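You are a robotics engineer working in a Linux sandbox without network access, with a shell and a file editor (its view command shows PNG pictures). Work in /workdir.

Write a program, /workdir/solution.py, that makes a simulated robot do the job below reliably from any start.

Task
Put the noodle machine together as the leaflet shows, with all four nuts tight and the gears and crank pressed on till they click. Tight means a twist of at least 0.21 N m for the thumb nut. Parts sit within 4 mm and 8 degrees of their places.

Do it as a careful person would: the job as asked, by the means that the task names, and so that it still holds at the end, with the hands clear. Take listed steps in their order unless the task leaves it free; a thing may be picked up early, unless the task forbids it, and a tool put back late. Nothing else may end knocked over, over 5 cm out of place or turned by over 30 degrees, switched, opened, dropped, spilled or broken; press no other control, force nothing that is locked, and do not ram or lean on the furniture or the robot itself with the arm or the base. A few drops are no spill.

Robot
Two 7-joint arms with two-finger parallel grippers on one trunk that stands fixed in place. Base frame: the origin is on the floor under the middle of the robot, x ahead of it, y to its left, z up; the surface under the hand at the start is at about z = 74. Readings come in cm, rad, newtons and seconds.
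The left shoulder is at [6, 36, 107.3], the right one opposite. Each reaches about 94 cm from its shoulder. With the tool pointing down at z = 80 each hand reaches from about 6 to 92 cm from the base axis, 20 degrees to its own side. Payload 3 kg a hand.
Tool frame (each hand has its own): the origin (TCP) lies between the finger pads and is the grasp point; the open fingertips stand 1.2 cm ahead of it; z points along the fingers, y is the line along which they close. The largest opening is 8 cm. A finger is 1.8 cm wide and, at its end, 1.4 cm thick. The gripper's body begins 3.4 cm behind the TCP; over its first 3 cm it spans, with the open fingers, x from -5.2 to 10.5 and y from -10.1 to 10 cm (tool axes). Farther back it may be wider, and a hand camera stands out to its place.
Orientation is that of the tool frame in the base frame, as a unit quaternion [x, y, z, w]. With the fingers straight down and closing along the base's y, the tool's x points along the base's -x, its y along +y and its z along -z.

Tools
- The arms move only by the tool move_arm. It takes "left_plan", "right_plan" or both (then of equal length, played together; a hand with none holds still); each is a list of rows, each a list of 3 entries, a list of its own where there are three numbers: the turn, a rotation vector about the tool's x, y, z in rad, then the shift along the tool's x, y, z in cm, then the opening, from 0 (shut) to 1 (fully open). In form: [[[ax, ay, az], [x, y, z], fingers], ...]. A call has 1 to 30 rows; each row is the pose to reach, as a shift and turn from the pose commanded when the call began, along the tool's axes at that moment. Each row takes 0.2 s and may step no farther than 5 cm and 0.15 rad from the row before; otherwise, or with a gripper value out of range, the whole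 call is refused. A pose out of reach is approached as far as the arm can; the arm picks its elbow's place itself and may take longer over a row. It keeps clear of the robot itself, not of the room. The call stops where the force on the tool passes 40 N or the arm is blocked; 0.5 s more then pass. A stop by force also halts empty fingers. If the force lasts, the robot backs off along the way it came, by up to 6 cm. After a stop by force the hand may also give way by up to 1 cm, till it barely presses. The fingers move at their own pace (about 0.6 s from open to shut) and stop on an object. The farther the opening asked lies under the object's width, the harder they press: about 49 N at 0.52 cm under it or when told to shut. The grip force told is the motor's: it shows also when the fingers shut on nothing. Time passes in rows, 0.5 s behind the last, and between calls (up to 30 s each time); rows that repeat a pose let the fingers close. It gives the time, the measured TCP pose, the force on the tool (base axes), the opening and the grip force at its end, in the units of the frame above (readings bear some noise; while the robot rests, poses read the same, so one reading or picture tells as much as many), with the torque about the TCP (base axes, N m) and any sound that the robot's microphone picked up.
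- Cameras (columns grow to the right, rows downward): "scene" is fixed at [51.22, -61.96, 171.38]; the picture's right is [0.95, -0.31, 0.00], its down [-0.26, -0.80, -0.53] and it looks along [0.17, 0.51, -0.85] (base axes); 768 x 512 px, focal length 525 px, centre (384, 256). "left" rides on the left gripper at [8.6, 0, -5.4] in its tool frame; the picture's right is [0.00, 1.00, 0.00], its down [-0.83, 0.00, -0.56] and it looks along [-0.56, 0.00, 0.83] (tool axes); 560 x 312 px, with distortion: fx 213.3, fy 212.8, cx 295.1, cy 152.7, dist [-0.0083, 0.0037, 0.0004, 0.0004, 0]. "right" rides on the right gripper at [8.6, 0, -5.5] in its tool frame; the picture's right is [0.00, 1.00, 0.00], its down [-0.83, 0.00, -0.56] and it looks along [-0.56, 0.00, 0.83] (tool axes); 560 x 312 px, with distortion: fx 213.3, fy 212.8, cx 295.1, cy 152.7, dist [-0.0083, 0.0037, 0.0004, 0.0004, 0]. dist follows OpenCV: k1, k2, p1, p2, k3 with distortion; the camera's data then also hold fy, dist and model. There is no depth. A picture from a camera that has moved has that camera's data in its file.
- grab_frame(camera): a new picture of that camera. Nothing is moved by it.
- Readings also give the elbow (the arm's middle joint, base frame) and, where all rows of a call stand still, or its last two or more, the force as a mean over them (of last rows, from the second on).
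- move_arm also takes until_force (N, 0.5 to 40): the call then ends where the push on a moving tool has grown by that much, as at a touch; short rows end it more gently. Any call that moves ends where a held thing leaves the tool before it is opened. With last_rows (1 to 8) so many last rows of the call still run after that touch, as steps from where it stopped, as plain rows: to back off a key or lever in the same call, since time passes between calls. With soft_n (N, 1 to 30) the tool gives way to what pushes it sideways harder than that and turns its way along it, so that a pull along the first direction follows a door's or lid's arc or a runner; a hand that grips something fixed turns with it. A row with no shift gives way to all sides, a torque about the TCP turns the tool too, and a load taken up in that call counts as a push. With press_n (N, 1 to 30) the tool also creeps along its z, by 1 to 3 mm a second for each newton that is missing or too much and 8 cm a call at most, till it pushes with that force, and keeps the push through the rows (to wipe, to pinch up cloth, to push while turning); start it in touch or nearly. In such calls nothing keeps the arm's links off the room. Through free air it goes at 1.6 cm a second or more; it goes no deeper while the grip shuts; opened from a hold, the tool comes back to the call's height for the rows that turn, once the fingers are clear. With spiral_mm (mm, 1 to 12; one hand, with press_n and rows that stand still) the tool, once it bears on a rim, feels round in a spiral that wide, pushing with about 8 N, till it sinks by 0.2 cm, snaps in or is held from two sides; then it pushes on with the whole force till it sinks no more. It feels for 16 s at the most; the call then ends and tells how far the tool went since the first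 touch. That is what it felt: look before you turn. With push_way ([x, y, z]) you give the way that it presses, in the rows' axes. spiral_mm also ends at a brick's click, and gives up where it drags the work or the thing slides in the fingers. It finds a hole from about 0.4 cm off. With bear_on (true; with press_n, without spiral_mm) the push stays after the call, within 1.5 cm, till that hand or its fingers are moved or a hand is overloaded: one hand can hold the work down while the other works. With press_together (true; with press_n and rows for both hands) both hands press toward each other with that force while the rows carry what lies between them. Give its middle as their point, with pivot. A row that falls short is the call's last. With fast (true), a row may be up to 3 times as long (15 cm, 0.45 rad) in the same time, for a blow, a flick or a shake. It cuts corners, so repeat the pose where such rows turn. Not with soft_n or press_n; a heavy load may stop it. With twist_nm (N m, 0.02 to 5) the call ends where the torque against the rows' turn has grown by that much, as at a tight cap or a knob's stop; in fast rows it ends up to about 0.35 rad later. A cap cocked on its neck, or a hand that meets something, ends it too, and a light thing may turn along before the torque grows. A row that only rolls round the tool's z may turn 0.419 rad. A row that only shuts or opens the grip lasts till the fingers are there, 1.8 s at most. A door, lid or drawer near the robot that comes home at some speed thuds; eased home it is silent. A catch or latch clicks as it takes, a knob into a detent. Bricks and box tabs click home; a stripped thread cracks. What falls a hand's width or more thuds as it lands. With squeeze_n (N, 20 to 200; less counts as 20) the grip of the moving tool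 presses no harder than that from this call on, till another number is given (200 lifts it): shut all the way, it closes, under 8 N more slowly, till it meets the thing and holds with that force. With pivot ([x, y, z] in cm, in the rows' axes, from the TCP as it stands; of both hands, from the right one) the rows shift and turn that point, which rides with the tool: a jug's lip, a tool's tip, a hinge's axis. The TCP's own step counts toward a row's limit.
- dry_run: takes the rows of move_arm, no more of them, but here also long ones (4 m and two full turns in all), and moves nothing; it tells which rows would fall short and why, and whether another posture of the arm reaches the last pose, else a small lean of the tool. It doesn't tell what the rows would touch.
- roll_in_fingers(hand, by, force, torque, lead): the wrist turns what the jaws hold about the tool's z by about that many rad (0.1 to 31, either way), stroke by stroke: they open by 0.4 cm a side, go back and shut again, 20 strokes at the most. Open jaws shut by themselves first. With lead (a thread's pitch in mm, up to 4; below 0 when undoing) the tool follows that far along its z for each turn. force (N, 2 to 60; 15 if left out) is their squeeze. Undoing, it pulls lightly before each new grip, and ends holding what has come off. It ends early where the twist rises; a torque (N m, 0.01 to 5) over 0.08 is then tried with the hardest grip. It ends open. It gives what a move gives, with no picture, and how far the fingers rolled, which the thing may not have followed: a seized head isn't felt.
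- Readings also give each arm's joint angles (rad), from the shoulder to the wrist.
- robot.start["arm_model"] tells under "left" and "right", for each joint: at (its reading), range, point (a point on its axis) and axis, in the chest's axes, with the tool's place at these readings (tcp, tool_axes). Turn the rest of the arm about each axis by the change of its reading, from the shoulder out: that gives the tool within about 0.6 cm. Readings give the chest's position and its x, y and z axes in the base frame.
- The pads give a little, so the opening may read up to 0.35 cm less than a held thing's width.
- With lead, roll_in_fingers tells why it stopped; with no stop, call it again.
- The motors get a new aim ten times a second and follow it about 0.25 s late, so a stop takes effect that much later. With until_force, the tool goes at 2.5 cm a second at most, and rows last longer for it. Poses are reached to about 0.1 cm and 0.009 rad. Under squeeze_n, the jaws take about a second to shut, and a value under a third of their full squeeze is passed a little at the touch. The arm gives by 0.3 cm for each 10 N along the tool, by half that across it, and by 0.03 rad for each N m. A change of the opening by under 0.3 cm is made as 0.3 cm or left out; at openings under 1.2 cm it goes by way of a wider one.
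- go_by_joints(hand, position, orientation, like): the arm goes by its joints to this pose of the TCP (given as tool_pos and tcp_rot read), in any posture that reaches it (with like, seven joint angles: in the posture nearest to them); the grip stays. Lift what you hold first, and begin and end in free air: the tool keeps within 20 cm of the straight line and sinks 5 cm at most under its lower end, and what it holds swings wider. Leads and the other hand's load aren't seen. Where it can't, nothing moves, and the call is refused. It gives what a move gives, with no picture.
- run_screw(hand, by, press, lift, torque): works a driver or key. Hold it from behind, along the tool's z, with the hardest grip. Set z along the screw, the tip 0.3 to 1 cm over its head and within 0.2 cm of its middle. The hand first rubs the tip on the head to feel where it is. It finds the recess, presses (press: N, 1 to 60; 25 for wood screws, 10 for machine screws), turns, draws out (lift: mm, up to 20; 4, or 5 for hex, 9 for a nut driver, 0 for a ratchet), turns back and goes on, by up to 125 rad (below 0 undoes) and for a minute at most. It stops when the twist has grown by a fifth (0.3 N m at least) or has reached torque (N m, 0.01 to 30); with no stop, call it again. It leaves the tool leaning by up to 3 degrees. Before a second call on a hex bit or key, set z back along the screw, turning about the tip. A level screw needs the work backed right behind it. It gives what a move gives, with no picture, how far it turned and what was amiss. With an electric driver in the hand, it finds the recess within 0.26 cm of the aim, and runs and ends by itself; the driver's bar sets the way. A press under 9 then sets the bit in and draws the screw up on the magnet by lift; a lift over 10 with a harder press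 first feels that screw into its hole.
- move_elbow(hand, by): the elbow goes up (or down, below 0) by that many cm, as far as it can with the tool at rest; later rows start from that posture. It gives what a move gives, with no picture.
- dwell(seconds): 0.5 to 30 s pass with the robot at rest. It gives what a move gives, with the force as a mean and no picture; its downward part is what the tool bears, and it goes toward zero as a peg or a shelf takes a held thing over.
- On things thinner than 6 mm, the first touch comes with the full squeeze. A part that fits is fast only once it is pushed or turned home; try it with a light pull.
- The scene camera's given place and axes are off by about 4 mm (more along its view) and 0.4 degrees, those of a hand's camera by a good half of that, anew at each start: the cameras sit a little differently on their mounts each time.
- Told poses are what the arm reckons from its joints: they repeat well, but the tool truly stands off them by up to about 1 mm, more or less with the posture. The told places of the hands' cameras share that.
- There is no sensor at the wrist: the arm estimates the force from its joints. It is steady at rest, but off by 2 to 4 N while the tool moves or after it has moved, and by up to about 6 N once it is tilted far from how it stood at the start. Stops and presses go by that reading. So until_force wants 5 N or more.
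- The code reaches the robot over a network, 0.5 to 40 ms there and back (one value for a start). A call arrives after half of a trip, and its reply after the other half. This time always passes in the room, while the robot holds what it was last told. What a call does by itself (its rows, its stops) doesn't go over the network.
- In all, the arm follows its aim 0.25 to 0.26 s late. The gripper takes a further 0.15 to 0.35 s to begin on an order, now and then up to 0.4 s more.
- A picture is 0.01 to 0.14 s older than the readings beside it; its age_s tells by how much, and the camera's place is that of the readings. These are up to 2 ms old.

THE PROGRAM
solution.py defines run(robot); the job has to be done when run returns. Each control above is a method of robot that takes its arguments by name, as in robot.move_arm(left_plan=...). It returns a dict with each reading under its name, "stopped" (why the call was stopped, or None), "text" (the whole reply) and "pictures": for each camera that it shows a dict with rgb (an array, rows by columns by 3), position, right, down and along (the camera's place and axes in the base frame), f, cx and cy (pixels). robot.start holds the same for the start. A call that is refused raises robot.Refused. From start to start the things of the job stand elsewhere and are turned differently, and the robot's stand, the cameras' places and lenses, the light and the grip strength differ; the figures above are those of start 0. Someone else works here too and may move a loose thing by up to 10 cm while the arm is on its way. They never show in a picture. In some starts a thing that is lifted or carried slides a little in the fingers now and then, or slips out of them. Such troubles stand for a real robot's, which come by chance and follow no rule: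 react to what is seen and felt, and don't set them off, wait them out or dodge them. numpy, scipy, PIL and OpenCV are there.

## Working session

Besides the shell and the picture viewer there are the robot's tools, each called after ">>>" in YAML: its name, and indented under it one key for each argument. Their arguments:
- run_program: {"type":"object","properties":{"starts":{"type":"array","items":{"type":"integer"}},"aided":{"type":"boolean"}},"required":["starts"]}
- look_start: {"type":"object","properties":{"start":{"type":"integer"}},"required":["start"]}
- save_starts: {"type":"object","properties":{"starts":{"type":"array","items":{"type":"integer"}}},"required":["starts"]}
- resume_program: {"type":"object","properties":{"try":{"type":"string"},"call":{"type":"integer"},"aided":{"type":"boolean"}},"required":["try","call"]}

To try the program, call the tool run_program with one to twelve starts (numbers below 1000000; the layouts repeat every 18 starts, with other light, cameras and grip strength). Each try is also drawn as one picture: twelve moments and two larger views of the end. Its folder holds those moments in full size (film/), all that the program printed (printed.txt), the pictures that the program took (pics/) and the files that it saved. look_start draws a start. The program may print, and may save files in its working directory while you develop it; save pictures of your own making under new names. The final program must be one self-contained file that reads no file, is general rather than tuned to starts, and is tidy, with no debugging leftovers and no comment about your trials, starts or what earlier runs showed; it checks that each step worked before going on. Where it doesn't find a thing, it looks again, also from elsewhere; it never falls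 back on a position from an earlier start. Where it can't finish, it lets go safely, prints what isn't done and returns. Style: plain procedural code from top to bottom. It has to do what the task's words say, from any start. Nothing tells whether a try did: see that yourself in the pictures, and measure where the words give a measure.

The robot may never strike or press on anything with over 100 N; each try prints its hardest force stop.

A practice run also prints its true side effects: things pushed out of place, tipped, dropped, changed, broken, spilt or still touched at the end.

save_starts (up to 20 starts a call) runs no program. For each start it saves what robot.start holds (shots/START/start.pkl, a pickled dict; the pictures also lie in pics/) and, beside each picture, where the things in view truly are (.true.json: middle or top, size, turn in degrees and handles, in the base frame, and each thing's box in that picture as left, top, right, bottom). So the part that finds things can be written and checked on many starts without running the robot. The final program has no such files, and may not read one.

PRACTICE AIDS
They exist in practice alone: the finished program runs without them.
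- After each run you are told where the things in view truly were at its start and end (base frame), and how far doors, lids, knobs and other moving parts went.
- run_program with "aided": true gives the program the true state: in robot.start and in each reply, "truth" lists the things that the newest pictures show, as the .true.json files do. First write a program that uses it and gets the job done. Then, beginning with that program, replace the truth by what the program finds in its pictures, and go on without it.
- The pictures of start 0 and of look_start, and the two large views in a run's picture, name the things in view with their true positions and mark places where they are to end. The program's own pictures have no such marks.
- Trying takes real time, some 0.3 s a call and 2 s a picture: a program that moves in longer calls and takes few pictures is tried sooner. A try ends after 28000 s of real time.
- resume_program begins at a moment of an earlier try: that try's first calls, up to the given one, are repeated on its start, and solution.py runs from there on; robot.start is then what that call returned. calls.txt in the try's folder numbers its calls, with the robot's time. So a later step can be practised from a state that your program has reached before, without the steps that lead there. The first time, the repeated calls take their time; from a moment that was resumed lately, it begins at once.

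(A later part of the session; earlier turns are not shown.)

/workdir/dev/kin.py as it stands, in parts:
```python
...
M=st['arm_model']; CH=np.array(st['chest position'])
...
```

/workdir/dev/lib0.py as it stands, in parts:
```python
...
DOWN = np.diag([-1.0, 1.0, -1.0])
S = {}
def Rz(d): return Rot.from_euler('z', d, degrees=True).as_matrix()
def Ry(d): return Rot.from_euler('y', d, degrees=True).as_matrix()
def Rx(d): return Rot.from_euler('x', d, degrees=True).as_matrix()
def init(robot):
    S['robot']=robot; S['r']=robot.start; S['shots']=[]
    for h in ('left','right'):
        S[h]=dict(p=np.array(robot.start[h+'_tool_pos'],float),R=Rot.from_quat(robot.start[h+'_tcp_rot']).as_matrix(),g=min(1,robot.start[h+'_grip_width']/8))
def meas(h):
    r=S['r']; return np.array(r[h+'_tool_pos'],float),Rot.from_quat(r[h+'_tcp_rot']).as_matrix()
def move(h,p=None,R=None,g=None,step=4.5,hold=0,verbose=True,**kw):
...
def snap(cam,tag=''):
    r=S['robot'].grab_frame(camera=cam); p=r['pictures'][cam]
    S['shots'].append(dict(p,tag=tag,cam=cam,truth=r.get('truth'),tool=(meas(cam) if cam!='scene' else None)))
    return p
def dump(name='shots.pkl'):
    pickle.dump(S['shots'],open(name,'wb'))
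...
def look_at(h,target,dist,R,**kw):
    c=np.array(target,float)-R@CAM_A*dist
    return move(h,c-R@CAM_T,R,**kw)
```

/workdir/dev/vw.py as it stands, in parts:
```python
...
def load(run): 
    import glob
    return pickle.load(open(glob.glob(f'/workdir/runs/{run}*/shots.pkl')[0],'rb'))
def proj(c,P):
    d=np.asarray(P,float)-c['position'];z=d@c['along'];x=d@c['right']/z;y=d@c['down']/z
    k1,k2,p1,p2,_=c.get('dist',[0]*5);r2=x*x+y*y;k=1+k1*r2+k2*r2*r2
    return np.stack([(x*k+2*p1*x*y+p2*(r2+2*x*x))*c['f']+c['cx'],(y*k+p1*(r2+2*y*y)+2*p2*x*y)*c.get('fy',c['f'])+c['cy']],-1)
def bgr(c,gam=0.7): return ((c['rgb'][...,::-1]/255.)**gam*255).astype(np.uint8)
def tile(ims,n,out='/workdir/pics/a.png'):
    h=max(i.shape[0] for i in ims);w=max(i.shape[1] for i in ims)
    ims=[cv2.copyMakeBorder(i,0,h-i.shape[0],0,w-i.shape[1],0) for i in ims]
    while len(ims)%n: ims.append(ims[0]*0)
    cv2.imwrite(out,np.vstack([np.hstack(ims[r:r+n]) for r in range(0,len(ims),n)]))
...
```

```bash
cd /workdir/dev; cat > e5.py <<'E'
def run(robot):
    init(robot)
    move('right',[55,-12,110],DOWN)
    R=Rz(-90)@Ry(-50)@DOWN
    look_at('left',[55,-12,117],28,R,hold=2)
    for yaw in (0,45,90,-45,-90,-135):
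        move('right',None,Rz(yaw)@DOWN,g=1 if yaw!=-90 else 0.5,hold=4,verbose=False); snap('left',f'y{yaw}'); S['shots'][-1]['other']=meas('right')
    move('right',None,DOWN,g=1,verbose=False)
    move('right',[55,-10,117],Rx(90)@Rz(-90)@DOWN,hold=4); snap('left','front'); S['shots'][-1]['other']=meas('right'); snap('right','lefthand')
    move('right',[55,-25,117],None,hold=4)
    look_at('left',[55,-45,117],50,R,hold=2); snap('left','front2'); S['shots'][-1]['other']=meas('right')
    snap('scene')
    dump()
E
cat lib0.py e5.py > ../solution.py
```

```text
(no output)
```

>>> run_program:
  starts: [0]
  aided: true

```text
start 0: the program ran to its end; ended at 36 s after 22 calls; force stops 0; side effects: none; picture: runs/008_start0/film.png
truly, at the start (base frame, cm): grooved roller middle [58.1, 27.9, 76.6], turned 4.0 degrees; grooved roller middle [64.9, 28.4, 76.6], turned 4.0 degrees; smooth roller middle [71.7, 28.8, 77.0], turned 4.0 degrees; long drive roller middle [78.5, 28.2, 77.0], turned 4.0 degrees; short keeper middle [60.7, -18.1, 75.9], turned -78.0 degrees; short keeper middle [59.4, -30.1, 75.9], turned -90.0 degrees; long keeper middle [57.0, -26.0, 75.9], turned -85.0 degrees; long keeper middle [57.2, -34.3, 75.9], turned -94.0 degrees; top strap middle [87.5, 22.1, 75.6], turned -92.0 degrees; top strap middle [92.1, 21.9, 75.6], turned -92.0 degrees; feed chute middle [89.8, -28.1, 75.2], turned -67.0 degrees; thumb nut middle [67.6, -17.4, 74.8], turned -80.0 degrees; thumb nut middle [72.5, -30.6, 74.8], turned -93.0 degrees; thumb nut middle [68.3, -25.8, 74.8], turned -107.0 degrees; thumb nut middle [72.0, -43.1, 74.8], turned -83.0 degrees; small gear middle [74.2, -24.8, 75.1], turned -98.0 degrees
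truly, at the end (base frame, cm): grooved roller middle [58.1, 27.9, 76.6], turned 4.0 degrees; grooved roller middle [64.9, 28.4, 76.6], turned 4.0 degrees; smooth roller middle [71.7, 28.8, 77.0], turned 4.0 degrees; long drive roller middle [78.5, 28.2, 77.0], turned 4.0 degrees; top strap middle [87.5, 22.1, 75.6], turned -92.0 degrees; top strap middle [92.1, 21.9, 75.6], turned -92.0 degrees; feed chute middle [89.8, -28.1, 75.2], turned -67.0 degrees; thumb nut middle [72.5, -30.6, 74.8], turned -93.0 degrees; thumb nut middle [68.3, -25.8, 74.8], turned -107.0 degrees; thumb nut middle [72.0, -43.1, 74.8], turned -83.0 degrees; small gear middle [74.2, -24.8, 75.1], turned -98.0 degrees; small gear middle [74.2, -18.6, 75.1], turned -126.0 degrees; large black gear middle [76.3, -37.1, 75.1], turned -102.0 degrees; large red gear middle [82.0, -48.6, 75.1], turned -54.0 degrees; crank middle [58.8, -41.1, 77.1], turned -83.0 degrees
right cmd [ 55. -12. 110.] meas [ 54.97 -11.93 110.06] rot err [0.23 0.11 0.  ] F [0.9, 0.1, -0.6] M [-0.13, 0.09, -0.06] w 7.99 0.0 stopped None t 1.2
left cmd [ 55.     6.15 122.91] meas [ 54.99   6.23 122.96] rot err [-0.28  0.13 -0.23] F [-1.5, 3.7, -0.3] M [-0.41, 0.2, -0.18] w 7.99 0.0 stopped None t 4.7
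right cmd [ 55. -10. 117.] meas [ 55.05 -10.01 116.99] rot err [-0.  0.  0.] F [1.8, 0.5, 0.7] M [-0.03, 0.04, -0.05] w 7.99 0.0 stopped None t 32.2
right cmd [ 55. -25. 117.] meas [ 55.   -24.98 117.03] rot err [-0.  0.  0.] F [-0.5, -0.7, -0.6] M [0.03, -0.06, -0.2] w 7.99 0.0 stopped None t 34.4
left cmd [ 55.    -4.96 125.13] meas [ 54.97  -4.93 125.14] rot err [0.14 0.06 0.11] F [-1.2, 3.2, -0.4] M [-0.38, 0.04, -0.05] w 7.99 0.0 stopped None t 35.9
```

```bash
cd /workdir/dev; python3 vw.py 008 "range(9)" 1.1 3
```

```text
(no output)
```

View /workdir/pics/a.png

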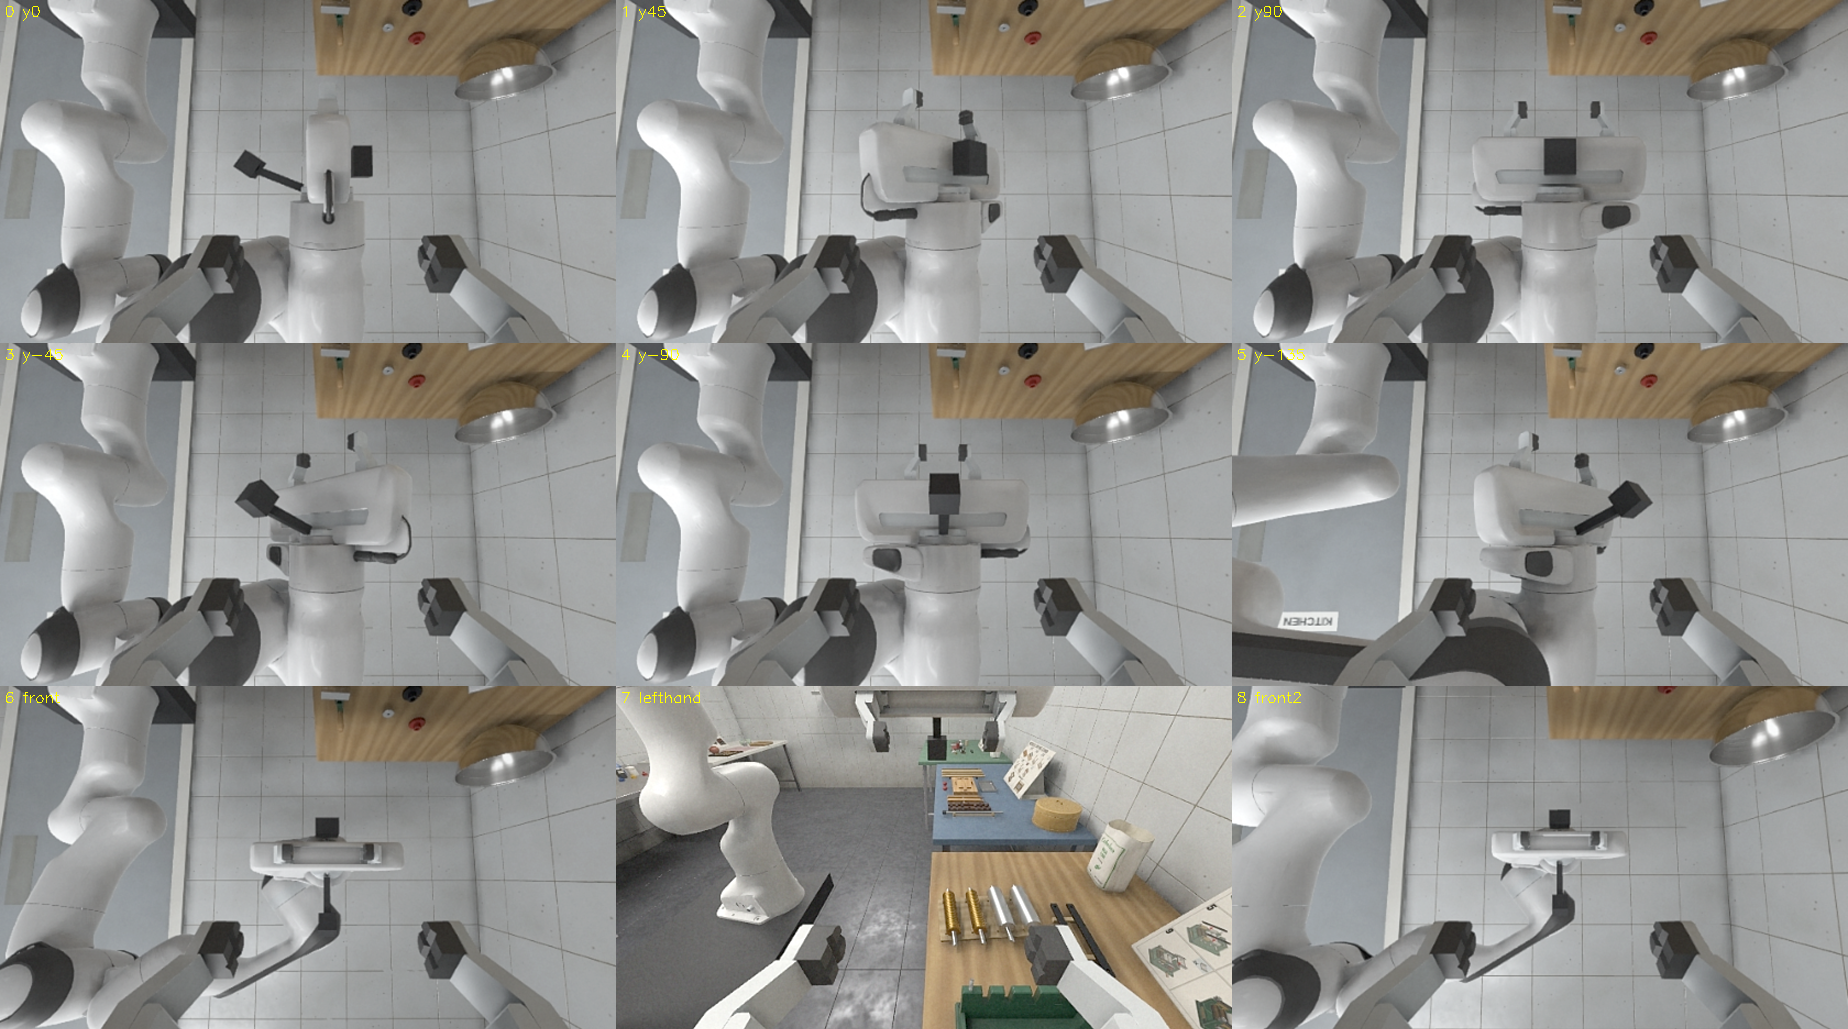

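```bash
cd /workdir/dev; cat > t7.py <<'E'
from vw import *
sh=load('008');ims=[]
for i,ax in ((0,0),(4,1),(2,1)):
    c=sh[i];p,R=c['other'];s=4;im=cv2.resize(bgr(c),None,fx=s,fy=s,interpolation=cv2.INTER_CUBIC)
    def P(a,z):
        v=np.array([0,0,z],float);v[ax]=a;return tuple((proj(c,p+R@v)*s).astype(int))
    for a in range(-12,13,2):
        for z in range(-22,3,2):
            cv2.circle(im,P(a,z),2,(0,0,255),-1)
        cv2.putText(im,str(a),P(a,3),0,.4,(255,0,0))
    for z in range(-22,3,2): cv2.putText(im,str(z),P(13,z),0,.4,(255,0,0))
    ims.append(im[280:1100,760:1620])
tile(ims[:2],2)
E
python3 t7.py
```

```text
(no output)
```

View /workdir/pics/a.png

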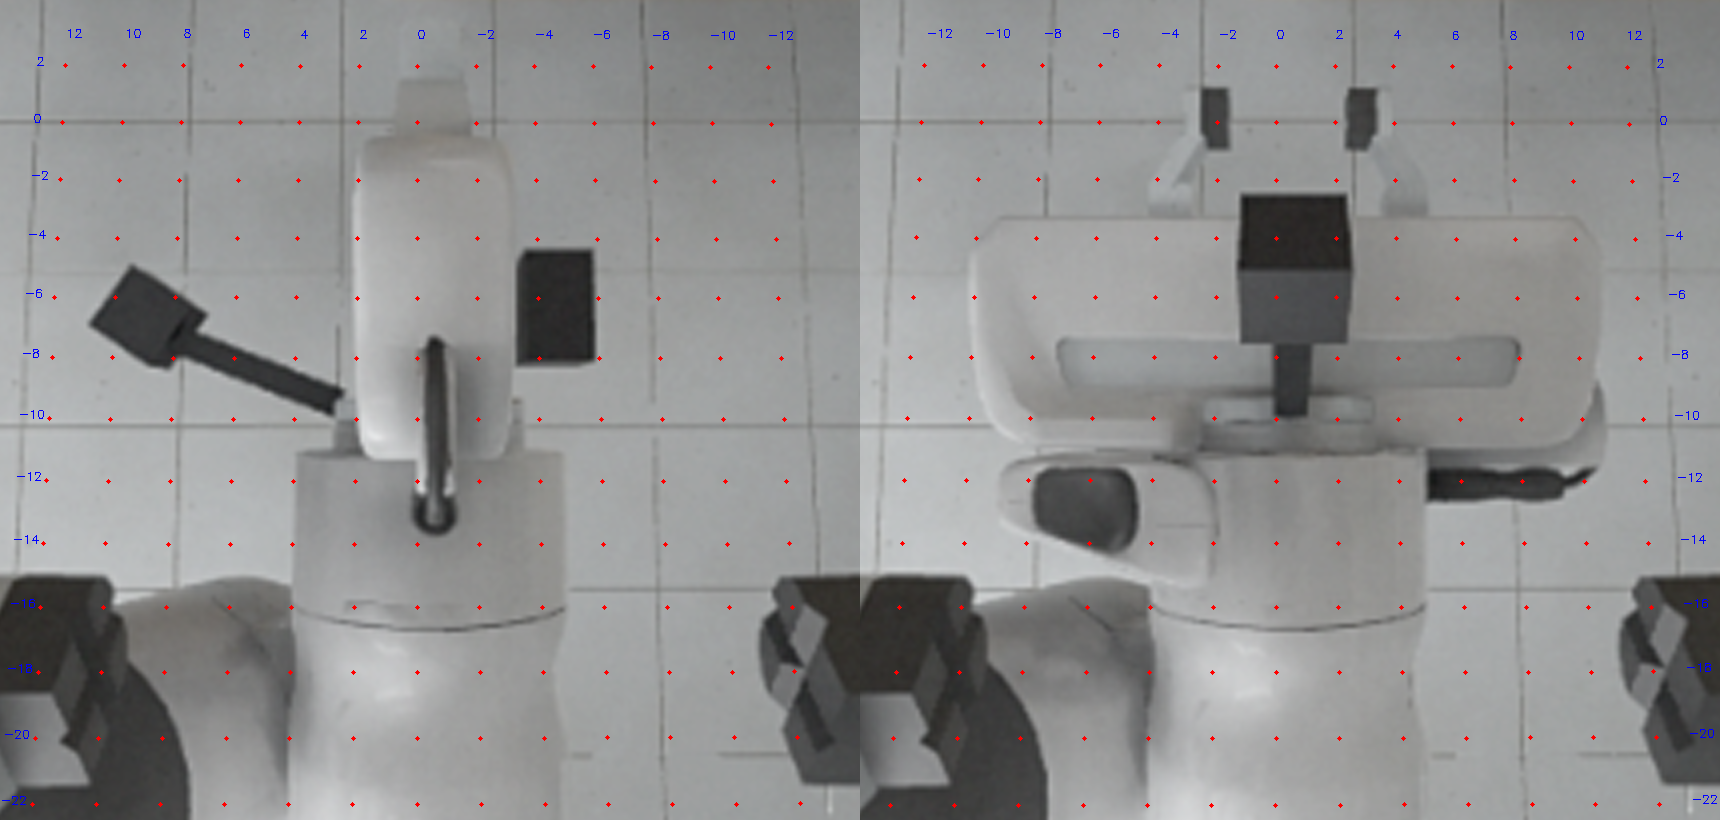

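```bash
cd /workdir/dev
cat > lib1.py <<'E'
import numpy as np, cv2, pickle
from scipy.spatial.transform import Rotation
TABLE=74.0
DOWN=np.diag([-1.0,1.0,-1.0])
S={}
def turn(axis, degrees): return Rotation.from_euler(axis, degrees, degrees=True).as_matrix()
def pose(position=(0, 0, 0), rotation=np.eye(3)):
    T = np.eye(4); T[:3, :3], T[:3, 3] = rotation, position
    return T
def flat_pose(x, y, z, yaw=0): return pose((x, y, z), turn('z', yaw))
def shift(x=0,y=0,z=0): return pose((x,y,z))
def spin(a,d): return pose((0,0,0),turn(a,d))
def inverse(T): return pose(-T[:3, :3].T @ T[:3, 3], T[:3, :3].T)
def apply(T, points): return np.asarray(points, float) @ T[:3, :3].T + T[:3, 3]
def rotvec(R): return Rotation.from_matrix(R[:3,:3]).as_rotvec()
D4=pose((0,0,0),DOWN)
def init(robot):
    S['robot']=robot; S['r']=robot.start; S['shots']=[]
    S['g']={h:(0 if robot.start[h+'_finger_force']>5 else min(1,robot.start[h+'_grip_width']/8)) for h in('left','right')}
def tool(h):
    r=S['r']; return pose(r[h+'_tool_pos'],Rotation.from_quat(r[h+'_tcp_rot']).as_matrix())
def extra(r):
    t=r['text'];L=t.split('\n');keep=[l for l in L if not l.startswith(('clock','left_','right_','chest'))]
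    return ' | '.join(keep)
def report(h,tag,T=None):
    r=S['r'];M=tool(h)
    e='' if T is None else f"err {(M[:3,3]-T[:3,3]).round(2)} {np.degrees(rotvec(M@inverse(T))).round(2)}"
    print(f"[{S.get('n',0)}] {tag} {h[0]} {M[:3,3]} {e} F {r[h+'_ft_force']} M {r[h+'_moment']} w {r[h+'_grip_width']} {r[h+'_finger_force']} t {r['clock']}", 'STOP '+str(r['stopped']) if r['stopped'] else '', extra(r))
def call(name,**kw):
    S['n']=S.get('n',0)+1;S['r']=getattr(S['robot'],name)(**kw);return S['r']
def move(h,T,g=None,step=4.0,hold=0,tag=None,**kw):
    if g is not None: S['g'][h]=g/8
    while True:
        D=inverse(tool(h))@T;d=D[:3,3];w=rotvec(D)
        n=max(1,int(np.ceil(np.linalg.norm(d)/step)),int(np.ceil(np.linalg.norm(w)/0.14)));m=min(n,30-hold)
        rows=[[(w*k/n).tolist(),(d*k/n).tolist(),S['g'][h]] for k in range(1,m+1)]
        if m==n: rows+=[rows[-1]]*hold
        r=call('move_arm',**{h+'_plan':rows},**kw)
        if m==n or r['stopped']: break
    if tag or r['stopped'] or np.linalg.norm(tool(h)[:3,3]-T[:3,3])>.4: report(h,tag or '',T)
    return r
def exact(h,T,tag=None,**kw):
    move(h,T,hold=2,**kw);return move(h,T,hold=2,tag=tag)
def grip(h,g,tag=None,**kw):
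    S['g'][h]=g/8;r=call('move_arm',**{h+'_plan':[[[0,0,0],[0,0,0],g/8]]*3},**kw)
    if tag: report(h,tag)
    return r
def snap(cam,tag=''):
    r=call('grab_frame',camera=cam); p=r['pictures'][cam]
    S['shots'].append(dict(p,tag=tag,cam=cam,truth=r.get('truth'),tools={h:tool(h) for h in('left','right')},widths={h:r[h+'_grip_width'] for h in('left','right')}))
    return p
def truth(cam,*names):
    snap(cam,'truth')
    for t in S['r'].get('truth') or []:
        if any(n in t['name'] for n in names): print('   truth',t['name'],t['centre'],t['yaw'],t['tilt'])
def dump(name='shots.pkl'): pickle.dump(S['shots'],open(name,'wb'))
CAM_T=np.array([8.6,0,-5.45]); CAM_A=np.array([-0.5622,0,0.827])
def view(target,dist,R): return pose(np.array(target,float)-R@CAM_A*dist-R@CAM_T,R)
def up(T,z): return shift(z=z)@T
def at(T,z):
    T=T.copy();T[2,3]=z;return T
F=flat_pose(69.617,-3.03,74,-0.04)
E
cat > m1.py <<'E'
def rollers():
    h='left'
    for (x,y,z,a),R,slot,lean,short in (((78.45,30.15,77,4),2.2,6.19,15,0),((71.65,29.69,77,4),2.2,1.59,30,.5),((64.88,29.25,76.62,4),1.8,-2.96,25,.9),((58.08,28.79,76.62,4),1.8,-6.67,20,1.1)):
        P=flat_pose(x,y,z,a);G=lambda l: spin('y',-l)@shift(0,.5,.4)@spin('z',-90)@D4
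        T=P@G(0)
        move(h,up(T,9),g=2*R+.9,hold=2);snap(h,'pre')
        exact(h,T,tag='down',step=2);grip(h,0,tag='grip')
        move(h,up(T,3),step=1,hold=3,tag='lift');move(h,at(T,92));snap(h,'held')
        Q=F@shift(slot,0,7.5)@G(lean)
        move(h,at(Q,92),tag='over');exact(h,up(Q,5),tag='above');snap(h,'above');snap('right','above')
        move(h,up(Q,short),step=.5,until_force=8,hold=3,tag='in');snap('right','in')
        grip(h,2*R+.6,tag='open');snap('right','open')
        move(h,up(Q,short)@shift(z=-6),step=2);move(h,at(tool(h),95));truth(h,'roller')
def run(robot):
    init(robot)
    move('right',view([69,-8,84],24,turn('z',90)@turn('y',-20)@DOWN),tag='watch')
    rollers()
    dump()
E
cat lib1.py m1.py > ../solution.py
```

```text
(no output)
```

>>> run_program:
  starts: [0]
  aided: true

```text
start 0: the program crashed; ended at 6 s after 3 calls; force stops 0; side effects: none; picture: runs/009_start0/film.png
truly, at the start (base frame, cm): grooved roller middle [58.1, 27.9, 76.6], turned 4.0 degrees; grooved roller middle [64.9, 28.4, 76.6], turned 4.0 degrees; smooth roller middle [71.7, 28.8, 77.0], turned 4.0 degrees; long drive roller middle [78.5, 28.2, 77.0], turned 4.0 degrees; short keeper middle [60.7, -18.1, 75.9], turned -78.0 degrees; short keeper middle [59.4, -30.1, 75.9], turned -90.0 degrees; long keeper middle [57.0, -26.0, 75.9], turned -85.0 degrees; long keeper middle [57.2, -34.3, 75.9], turned -94.0 degrees; top strap middle [87.5, 22.1, 75.6], turned -92.0 degrees; top strap middle [92.1, 21.9, 75.6], turned -92.0 degrees; feed chute middle [89.8, -28.1, 75.2], turned -67.0 degrees; thumb nut middle [67.6, -17.4, 74.8], turned -80.0 degrees; thumb nut middle [72.5, -30.6, 74.8], turned -93.0 degrees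; thumb nut middle [68.3, -25.8, 74.8], turned -107.0 degrees; thumb nut middle [72.0, -43.1, 74.8], turned -83.0 degrees; small gear middle [74.2, -24.8, 75.1], turned -98.0 degrees
truly, at the end (base frame, cm): grooved roller middle [58.1, 27.9, 76.6], turned 4.0 degrees; grooved roller middle [64.9, 28.4, 76.6], turned 4.0 degrees; smooth roller middle [71.7, 28.8, 77.0], turned 4.0 degrees; long drive roller middle [78.5, 28.2, 77.0], turned 4.0 degrees; short keeper middle [60.7, -18.1, 75.9], turned -78.0 degrees; short keeper middle [59.4, -30.1, 75.9], turned -90.0 degrees; long keeper middle [57.0, -26.0, 75.9], turned -85.0 degrees; long keeper middle [57.2, -34.3, 75.9], turned -94.0 degrees; top strap middle [87.5, 22.1, 75.6], turned -92.0 degrees; top strap middle [92.1, 21.9, 75.6], turned -92.0 degrees; feed chute middle [89.8, -28.1, 75.2], turned -67.0 degrees; thumb nut middle [67.6, -17.4, 74.8], turned -80.0 degrees; thumb nut middle [72.5, -30.6, 74.8], turned -93.0 degrees; thumb nut middle [68.3, -25.8, 74.8], turned -107.0 degrees; thumb nut middle [72.0, -43.1, 74.8], turned -83.0 degrees; small gear middle [74.2, -24.8, 75.1], turned -98.0 degrees
[1] watch r [ 69.04 -17.54  95.85] err [ 0.04 -0.02 -0.01] [ 0.11 -0.25  0.04] F [-0.5, -0.4, -1.3] M [0.03, -0.02, -0.14] w 7.99 0.0 t 3.1  right joints allow a turn about the tool's z of: [3.84, -2.793]
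Traceback (most recent call last):
  File "solution.py", line 79, in run
    rollers()
    ~~~~~~~^^
  File "solution.py", line 68, in rollers
    move(h,up(T,9),g=2*R+.9,hold=2);snap(h,'pre')
                                    ~~~~^^^^^^^^^
  File "solution.py", line 50, in snap
    S['shots'].append(dict(p,tag=tag,cam=cam,truth=r.get('truth'),tools={h:tool(h) for h in('left','right')},widths={h:r[h+'_grip_width'] for h in('left','right')}))
                                                                           ~~~~^^^
  File "solution.py", line 21, in tool
    r=S['r']; return pose(r[h+'_tool_pos'],Rotation.from_quat(r[h+'_tcp_rot']).as_matrix())
                          ~^^^^^^^^^^^^^^^
KeyError: 'left_tool_pos'
```

```bash
cd /workdir/dev; sed -i "s/S\['r'\]=getattr(S\['robot'\],name)(\*\*kw);return S\['r'\]/r=getattr(S['robot'],name)(**kw);S['r']={**S['r'],**r};return r/; s/r\[h+'_grip_width'\] for h in('left','right')}))/S['r'][h+'_grip_width'] for h in('left','right')}))/; s/startswith(('clock','left_','right_','chest'))/startswith(('clock','left_','right_','chest','left joints allow','right joints allow'))/" lib1.py; cat lib1.py m1.py > ../solution.py; python3 -c "
from kin import *
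for h in M: print(h,M[h])"
```

```text
left {'at': [0.11502, 0.17471, 0.07749, 1.86454, -0.01449, 1.10235, 0.19792], 'range': [[-2.86234, 2.86234], [-1.72788, 1.72788], [-2.86234, 2.86234], [0.10472, 3.03687], [-2.86234, 2.86234], [-0.57596, 3.12414], [-3.64774, 2.07694]], 'point': [[6.0, 36.0, 0.0], [6.0, 36.0, 0.0], [11.46, 35.37, 31.12], [19.43, 33.81, 29.69], [56.7, 26.45, 19.74], [56.7, 26.45, 19.74], [65.34, 24.71, 9.04]], 'axis': [[0.0, 0.0, -1.0], [0.1148, 0.9934, 0.0], [-0.1727, 0.0199, -0.9848], [0.1902, 0.9817, -0.0135], [-0.8751, 0.1757, 0.4509], [0.1966, 0.9805, -0.0005], [-0.0006, 0.0006, 1.0]], 'slides': [False, False, False, False, False, False, False], 'tcp': [65.34, 24.71, -0.96], 'tool_axes': [[-1.0, 0.0001, -0.0006], [0.0001, 1.0, -0.0006], [0.0006, -0.0006, -1.0]]}
right {'at': [0.15813, -0.25045, 0.12793, 2.22809, 0.03456, 1.16239, 0.26861], 'range': [[-2.86234, 2.86234], [-1.72788, 1.72788], [-2.86234, 2.86234], [0.10472, 3.03687], [-2.86234, 2.86234], [-0.57596, 3.12414], [-3.64774, 2.07694]], 'point': [[6.0, -36.0, 0.0], [6.0, -36.0, 0.0], [-1.74, -37.23, 30.61], [5.93, -34.95, 32.64], [42.99, -24.46, 24.95], [42.99, -24.46, 24.95], [51.47, -22.12, 14.25]], 'axis': [[0.0, 0.0, 1.0], [-0.1574, 0.9875, 0.0], [-0.2448, -0.039, 0.9688], [-0.2782, 0.96, -0.0316], [0.8848, 0.2434, -0.3973], [-0.2651, 0.9642, 0.0001], [-0.0002, 0.0001, -1.0]], 'slides': [False, False, False, False, False, False, False], 'tcp': [51.47, -22.12, 4.25], 'tool_axes': [[-1.0, 0.0002, 0.0002], [0.0002, 1.0, 0.0001], [-0.0002, 0.0001, -1.0]]}
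```

>>> run_program:
  starts: [0]
  aided: true

```text
start 0: the program ran to its end; ended at 95 s after 81 calls; force stops 0; side effects: none; picture: runs/010_start0/film.png
truly, at the start (base frame, cm): grooved roller middle [58.1, 27.9, 76.6], turned 4.0 degrees; grooved roller middle [64.9, 28.4, 76.6], turned 4.0 degrees; smooth roller middle [71.7, 28.8, 77.0], turned 4.0 degrees; long drive roller middle [78.5, 28.2, 77.0], turned 4.0 degrees; short keeper middle [60.7, -18.1, 75.9], turned -78.0 degrees; short keeper middle [59.4, -30.1, 75.9], turned -90.0 degrees; long keeper middle [57.0, -26.0, 75.9], turned -85.0 degrees; long keeper middle [57.2, -34.3, 75.9], turned -94.0 degrees; top strap middle [87.5, 22.1, 75.6], turned -92.0 degrees; top strap middle [92.1, 21.9, 75.6], turned -92.0 degrees; feed chute middle [89.8, -28.1, 75.2], turned -67.0 degrees; thumb nut middle [67.6, -17.4, 74.8], turned -80.0 degrees; thumb nut middle [72.5, -30.6, 74.8], turned -93.0 degrees; thumb nut middle [68.3, -25.8, 74.8], turned -107.0 degrees; thumb nut middle [72.0, -43.1, 74.8], turned -83.0 degrees; small gear middle [74.2, -24.8, 75.1], turned -98.0 degrees
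truly, at the end (base frame, cm): grooved roller middle [63.0, -4.0, 81.5], turned 0.0 degrees; grooved roller middle [66.6, -3.9, 81.5], turned 0.0 degrees; smooth roller middle [71.2, -3.9, 81.5], turned 180.0 degrees; long drive roller middle [75.8, -5.0, 81.5], turned 0.0 degrees; short keeper middle [60.7, -18.1, 75.9], turned -78.0 degrees; short keeper middle [59.4, -30.1, 75.9], turned -90.0 degrees; long keeper middle [57.0, -26.0, 75.9], turned -85.0 degrees; long keeper middle [57.2, -34.3, 75.9], turned -94.0 degrees; top strap middle [87.5, 22.1, 75.6], turned -92.0 degrees; top strap middle [92.1, 21.9, 75.6], turned -92.0 degrees; feed chute middle [89.8, -28.1, 75.2], turned -67.0 degrees; thumb nut middle [67.6, -17.4, 74.8], turned -80.0 degrees; thumb nut middle [72.5, -30.6, 74.8], turned -93.0 degrees; thumb nut middle [68.3, -25.8, 74.8], turned -107.0 degrees; thumb nut middle [72.0, -43.1, 74.8], turned -83.0 degrees; small gear middle [74.2, -24.8, 75.1], turned -98.0 degrees
42.3  
[35] in l [70.98 -2.56 82.59] err [-0.03 -0.03  0.24] [-0.09 -0.18 -0.24] F [-0.8, -2.8, 2.0] M [0.12, -0.08, -0.05] w 4.34 48.9 t 45.5  
[37] open l [70.95 -2.49 82.63]  F [-0.5, -1.3, 2.5] M [0.31, 0.13, 0.08] w 5.04 0.2 t 47.9  
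   truth grooved roller [64.9, 28.4, 76.6] 4.0 90
   truth smooth roller [71.2, -3.8, 81.5] 0.0 90
   truth long drive roller [75.8, -5.0, 81.5] 0.0 90
[45] down l [64.83 29.78 76.99] err [-0.02  0.03 -0.03] [-0.34  0.31 -0.03] F [-0.4, 0.7, 1.3] M [0.03, -0.04, -0.1] w 4.54 0.1 t 55.8  
[46] grip l [64.83 29.79 76.99]  F [-1.2, 0.6, 2.4] M [-0.13, 0.01, -0.18] w 3.53 48.5 t 57.3  
[47] lift l [64.78 29.78 80.  ] err [-0.07  0.03 -0.02] [ 0.17 -0.16 -0.03] F [-0.4, 0.7, -3.5] M [-0.06, -0.03, -0.04] w 3.53 49.0 t 59.2  
[50] over l [66.51 -2.51 91.91] err [ 0.02  0.02 -0.09] [0.14 0.01 0.15] F [0.2, -0.2, -3.2] M [0.1, 0.14, 0.04] w 3.53 49.0 t 63.0  
[52] above l [66.52 -2.52 86.83] err [ 0.03  0.01 -0.03] [ 0.01 -0.42 -0.37] F [0.9, -1.5, -2.5] M [0.17, 0.32, 0.12] w 3.53 49.6 t 65.5  
[55] in l [66.46 -2.53 82.93] err [-0.03 -0.    0.17] [-0.   -0.16  0.04] F [4.6, -2.8, 0.2] M [0.35, 0.25, 0.2] w 3.53 48.7 t 68.4  
[57] open l [66.34 -2.63 82.96]  F [-2.4, -1.2, 3.6] M [0.14, 0.02, 0.03] w 4.21 0.1 t 70.0  
   truth grooved roller [66.6, -3.9, 81.5] 0.0 90
   truth smooth roller [71.2, -3.9, 81.5] 180.0 90
   truth long drive roller [75.8, -5.0, 81.5] 0.0 90
[65] down l [58.03 29.34 77.01] err [-0.02  0.05 -0.01] [-0.08  0.08 -0.03] F [-0.7, 0.5, 0.7] M [-0.08, -0.12, 0.09] w 4.54 0.0 t 77.9  
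[66] grip l [58.02 29.34 77.01]  F [-1.4, 1.3, 1.0] M [-0.33, -0.18, 0.05] w 3.53 48.9 t 79.9  
[67] lift l [58.09 29.22 80.  ] err [ 0.04 -0.07 -0.02] [0.   0.   0.46] F [-1.0, 0.4, -4.9] M [-0.04, -0.06, 0.06] w 3.53 48.8 t 81.9  
[70] over l [62.83 -2.56 92.03] err [ 0.02 -0.03  0.03] [-0.33 -0.03  0.06] F [0.1, -0.8, -3.2] M [0.07, 0.25, 0.16] w 3.53 48.6 t 85.5  
[72] above l [62.82 -2.49 86.81] err [ 0.01  0.04 -0.07] [ 0.17 -0.03 -0.01] F [0.2, -0.9, -3.1] M [0.11, 0.03, 0.15] w 3.53 49.2 t 88.0  
[75] in l [62.81 -2.58 83.28] err [-0.   -0.05  0.3 ] [-0.19 -0.2   0.17] F [0.3, -1.5, 3.3] M [0.14, -0.07, 0.15] w 3.53 49.4 t 90.8  
[77] open l [62.78 -2.57 83.3 ]  F [0.5, -1.0, 1.5] M [0.0, 0.06, 0.09] w 4.23 0.1 t 93.0  
   truth grooved roller [63.0, -4.0, 81.5] 0.0 90
   truth grooved roller [66.6, -3.9, 81.5] 0.0 90
   truth smooth roller [71.2, -3.9, 81.5] 180.0 90
   truth long drive roller [75.8, -5.0, 81.5] 0.0 90
```

```bash
cd /workdir/dev; head -22 ../runs/010_start0/printed.txt; python3 vw.py 010 "[0,1,2,3,4,6,9,11,12,18,23,25]" 1 3
```

```text
[1] watch r [ 69.02 -17.52  95.89] err [0.02 0.   0.03] [ 0.03 -0.01  0.08] F [-0.9, -0.4, -0.7] M [0.02, -0.03, -0.14] w 7.99 0.0 t 3.1  
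[5] down l [78.43 30.62 77.36] err [ 0.01 -0.03 -0.04] [-0.01  0.16 -0.19] F [-0.9, 0.5, 0.2] M [0.05, 0.04, 0.0] w 5.29 0.0 t 9.3  
[6] grip l [78.44 30.62 77.39]  F [-0.5, 0.9, 1.2] M [-0.07, 0.11, 0.03] w 4.34 49.7 t 10.8  
[7] lift l [78.36 30.65 80.4 ] err [-0.06  0.    0.  ] [ 0.08 -0.08  0.13] F [-0.1, -0.4, -4.9] M [0.06, 0.05, -0.01] w 4.34 48.8 t 12.8  
[10] over l [75.71 -2.54 92.01] err [ 0.01 -0.01  0.01] [0.08 0.29 0.05] F [1.3, -0.4, -4.9] M [-0.01, 0.14, 0.12] w 4.34 49.2 t 16.4  
[12] above l [75.72 -2.57 86.89] err [ 0.02 -0.04  0.  ] [-0.14 -0.11 -0.14] F [0.5, -0.6, -4.8] M [0.03, 0.1, 0.05] w 4.34 48.9 t 18.8  
[15] in l [75.7  -2.41 81.87] err [-0.    0.12 -0.02] [-0.14 -0.11 -0.14] F [-0.2, -1.6, -3.7] M [0.14, 0.1, 0.08] w 4.34 49.1 t 22.2  
[17] open l [75.7  -2.42 81.94]  F [-0.2, -1.0, 1.3] M [0.08, 0.06, 0.05] w 5.02 0.0 t 23.6  
   truth grooved roller [64.9, 28.4, 76.6] 4.0 90
   truth smooth roller [71.7, 28.8, 77.0] 4.0 90
   truth long drive roller [75.8, -5.0, 81.5] 0.0 90
[25] down l [71.6  30.22 77.37] err [-0.02  0.03 -0.03] [-0.16 -0.01  0.21] F [0.0, 0.2, 1.2] M [-0.01, 0.01, 0.06] w 5.33 0.0 t 31.5  
[26] grip l [71.6  30.13 77.42]  F [-0.4, 0.9, 1.7] M [0.04, -0.06, 0.12] w 4.34 49.4 t 33.0  
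[27] lift l [71.63 30.23 80.37] err [ 0.01  0.04 -0.03] [-0.16 -0.01 -0.35] F [0.2, -0.5, -5.6] M [-0.02, 0.09, 0.02] w 4.34 48.6 t 34.7  
[30] over l [71.04 -2.4  91.88] err [ 0.03  0.13 -0.12] [ 0.41 -0.25  0.07] F [1.1, -2.5, -4.3] M [0.38, 0.2, 0.17] w 4.34 48.6 t 39.1  
[32] above l [71.02 -2.47 86.87] err [0.01 0.06 0.02] [-0.   -0.16  0.04] F [1.7, -2.0, -4.0] M [0.17, 0.29, 0.01] w 4.34 49.0 t 42.3  
[35] in l [70.98 -2.56 82.59] err [-0.03 -0.03  0.24] [-0.09 -0.18 -0.24] F [-0.8, -2.8, 2.0] M [0.12, -0.08, -0.05] w 4.34 48.9 t 45.5  
[37] open l [70.95 -2.49 82.63]  F [-0.5, -1.3, 2.5] M [0.31, 0.13, 0.08] w 5.04 0.2 t 47.9  
   truth grooved roller [64.9, 28.4, 76.6] 4.0 90
   truth smooth roller [71.2, -3.8, 81.5] 0.0 90
   truth long drive roller [75.8, -5.0, 81.5] 0.0 90
[45] down l [64.83 29.78 76.99] err [-0.02  0.03 -0.03] [-0.34  0.31 -0.03] F [-0.4, 0.7, 1.3] M [0.03, -0.04, -0.1] w 4.54 0.1 t 55.8  
```

View /workdir/pics/a.png

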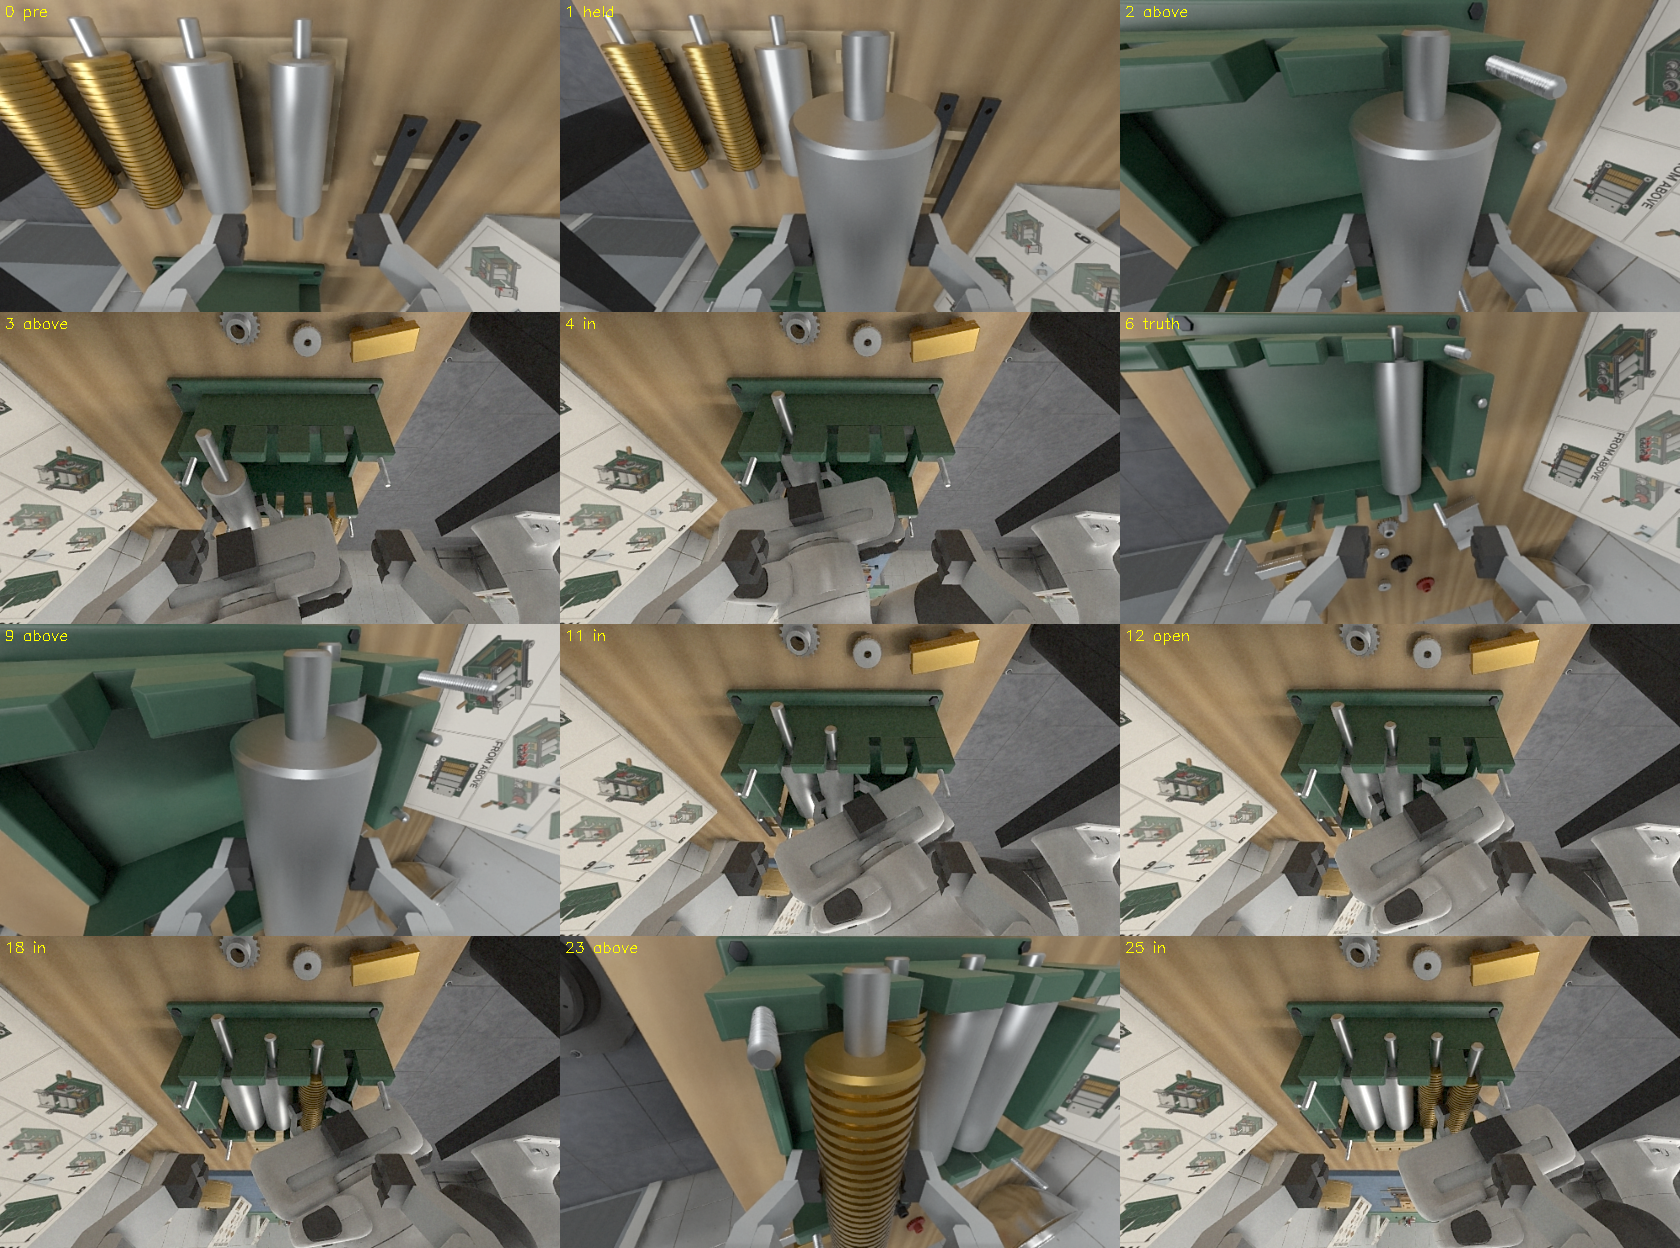

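```bash
cd /workdir/dev; tail -3 ../runs/010_start0/calls.txt | cut -c1-200; cat > m2.py <<'E'
def run(robot):
    init(robot);h='right'
    move('left',view([66,4,85],24,turn('z',-90)@turn('y',10)@DOWN)@shift(z=-3),g=8,tag='watch')
    for (x,y,a),sx,sy,off,lean in (((59.39,-30.1,.2),-4.815,7.5,0,0),((56.99,-25.97,4.6),3.89,7.5,0,10),((60.7,-18.05,12.1),-4.815,-7.5,-1.5,25),((57.25,-34.25,-3.7),3.89,-7.5,0,0)):
        P=flat_pose(x,y,74,a);G=shift(off,0,3.25+lean*.008)@spin('y',-lean)@D4;T=P@G
        move(h,at(T,96),g=2.9);move(h,up(T,7),hold=2);snap(h,'pre')
        move(h,T,tag='down',step=1.5,hold=2);grip(h,0,tag='grip',squeeze_n=200)
        move(h,up(T,5),step=2);move(h,at(T,92));snap(h,'held')
        Q=F@shift(sx,sy,8.22)@G
        if sy>0: move('left',pose([55,35,105],DOWN))
        move(h,at(Q,92));move(h,up(Q,3.5),tag='above',hold=2);snap(h,'above')
        move(h,up(Q,-.3),step=.5,until_force=8,hold=3,tag='in');print('  seat',(tool(h)[2,3]-Q[2,3]).round(2));snap(h,'in')
        grip(h,2.9,tag='open')
        move(h,at(tool(h),93));truth(h,'keeper')
    dump()
E
cat lib1.py m2.py > ../solution.py
```

```text
79 94.1 s move_arm
80 95.0 s move_arm
81 95.1 s grab_frame
```

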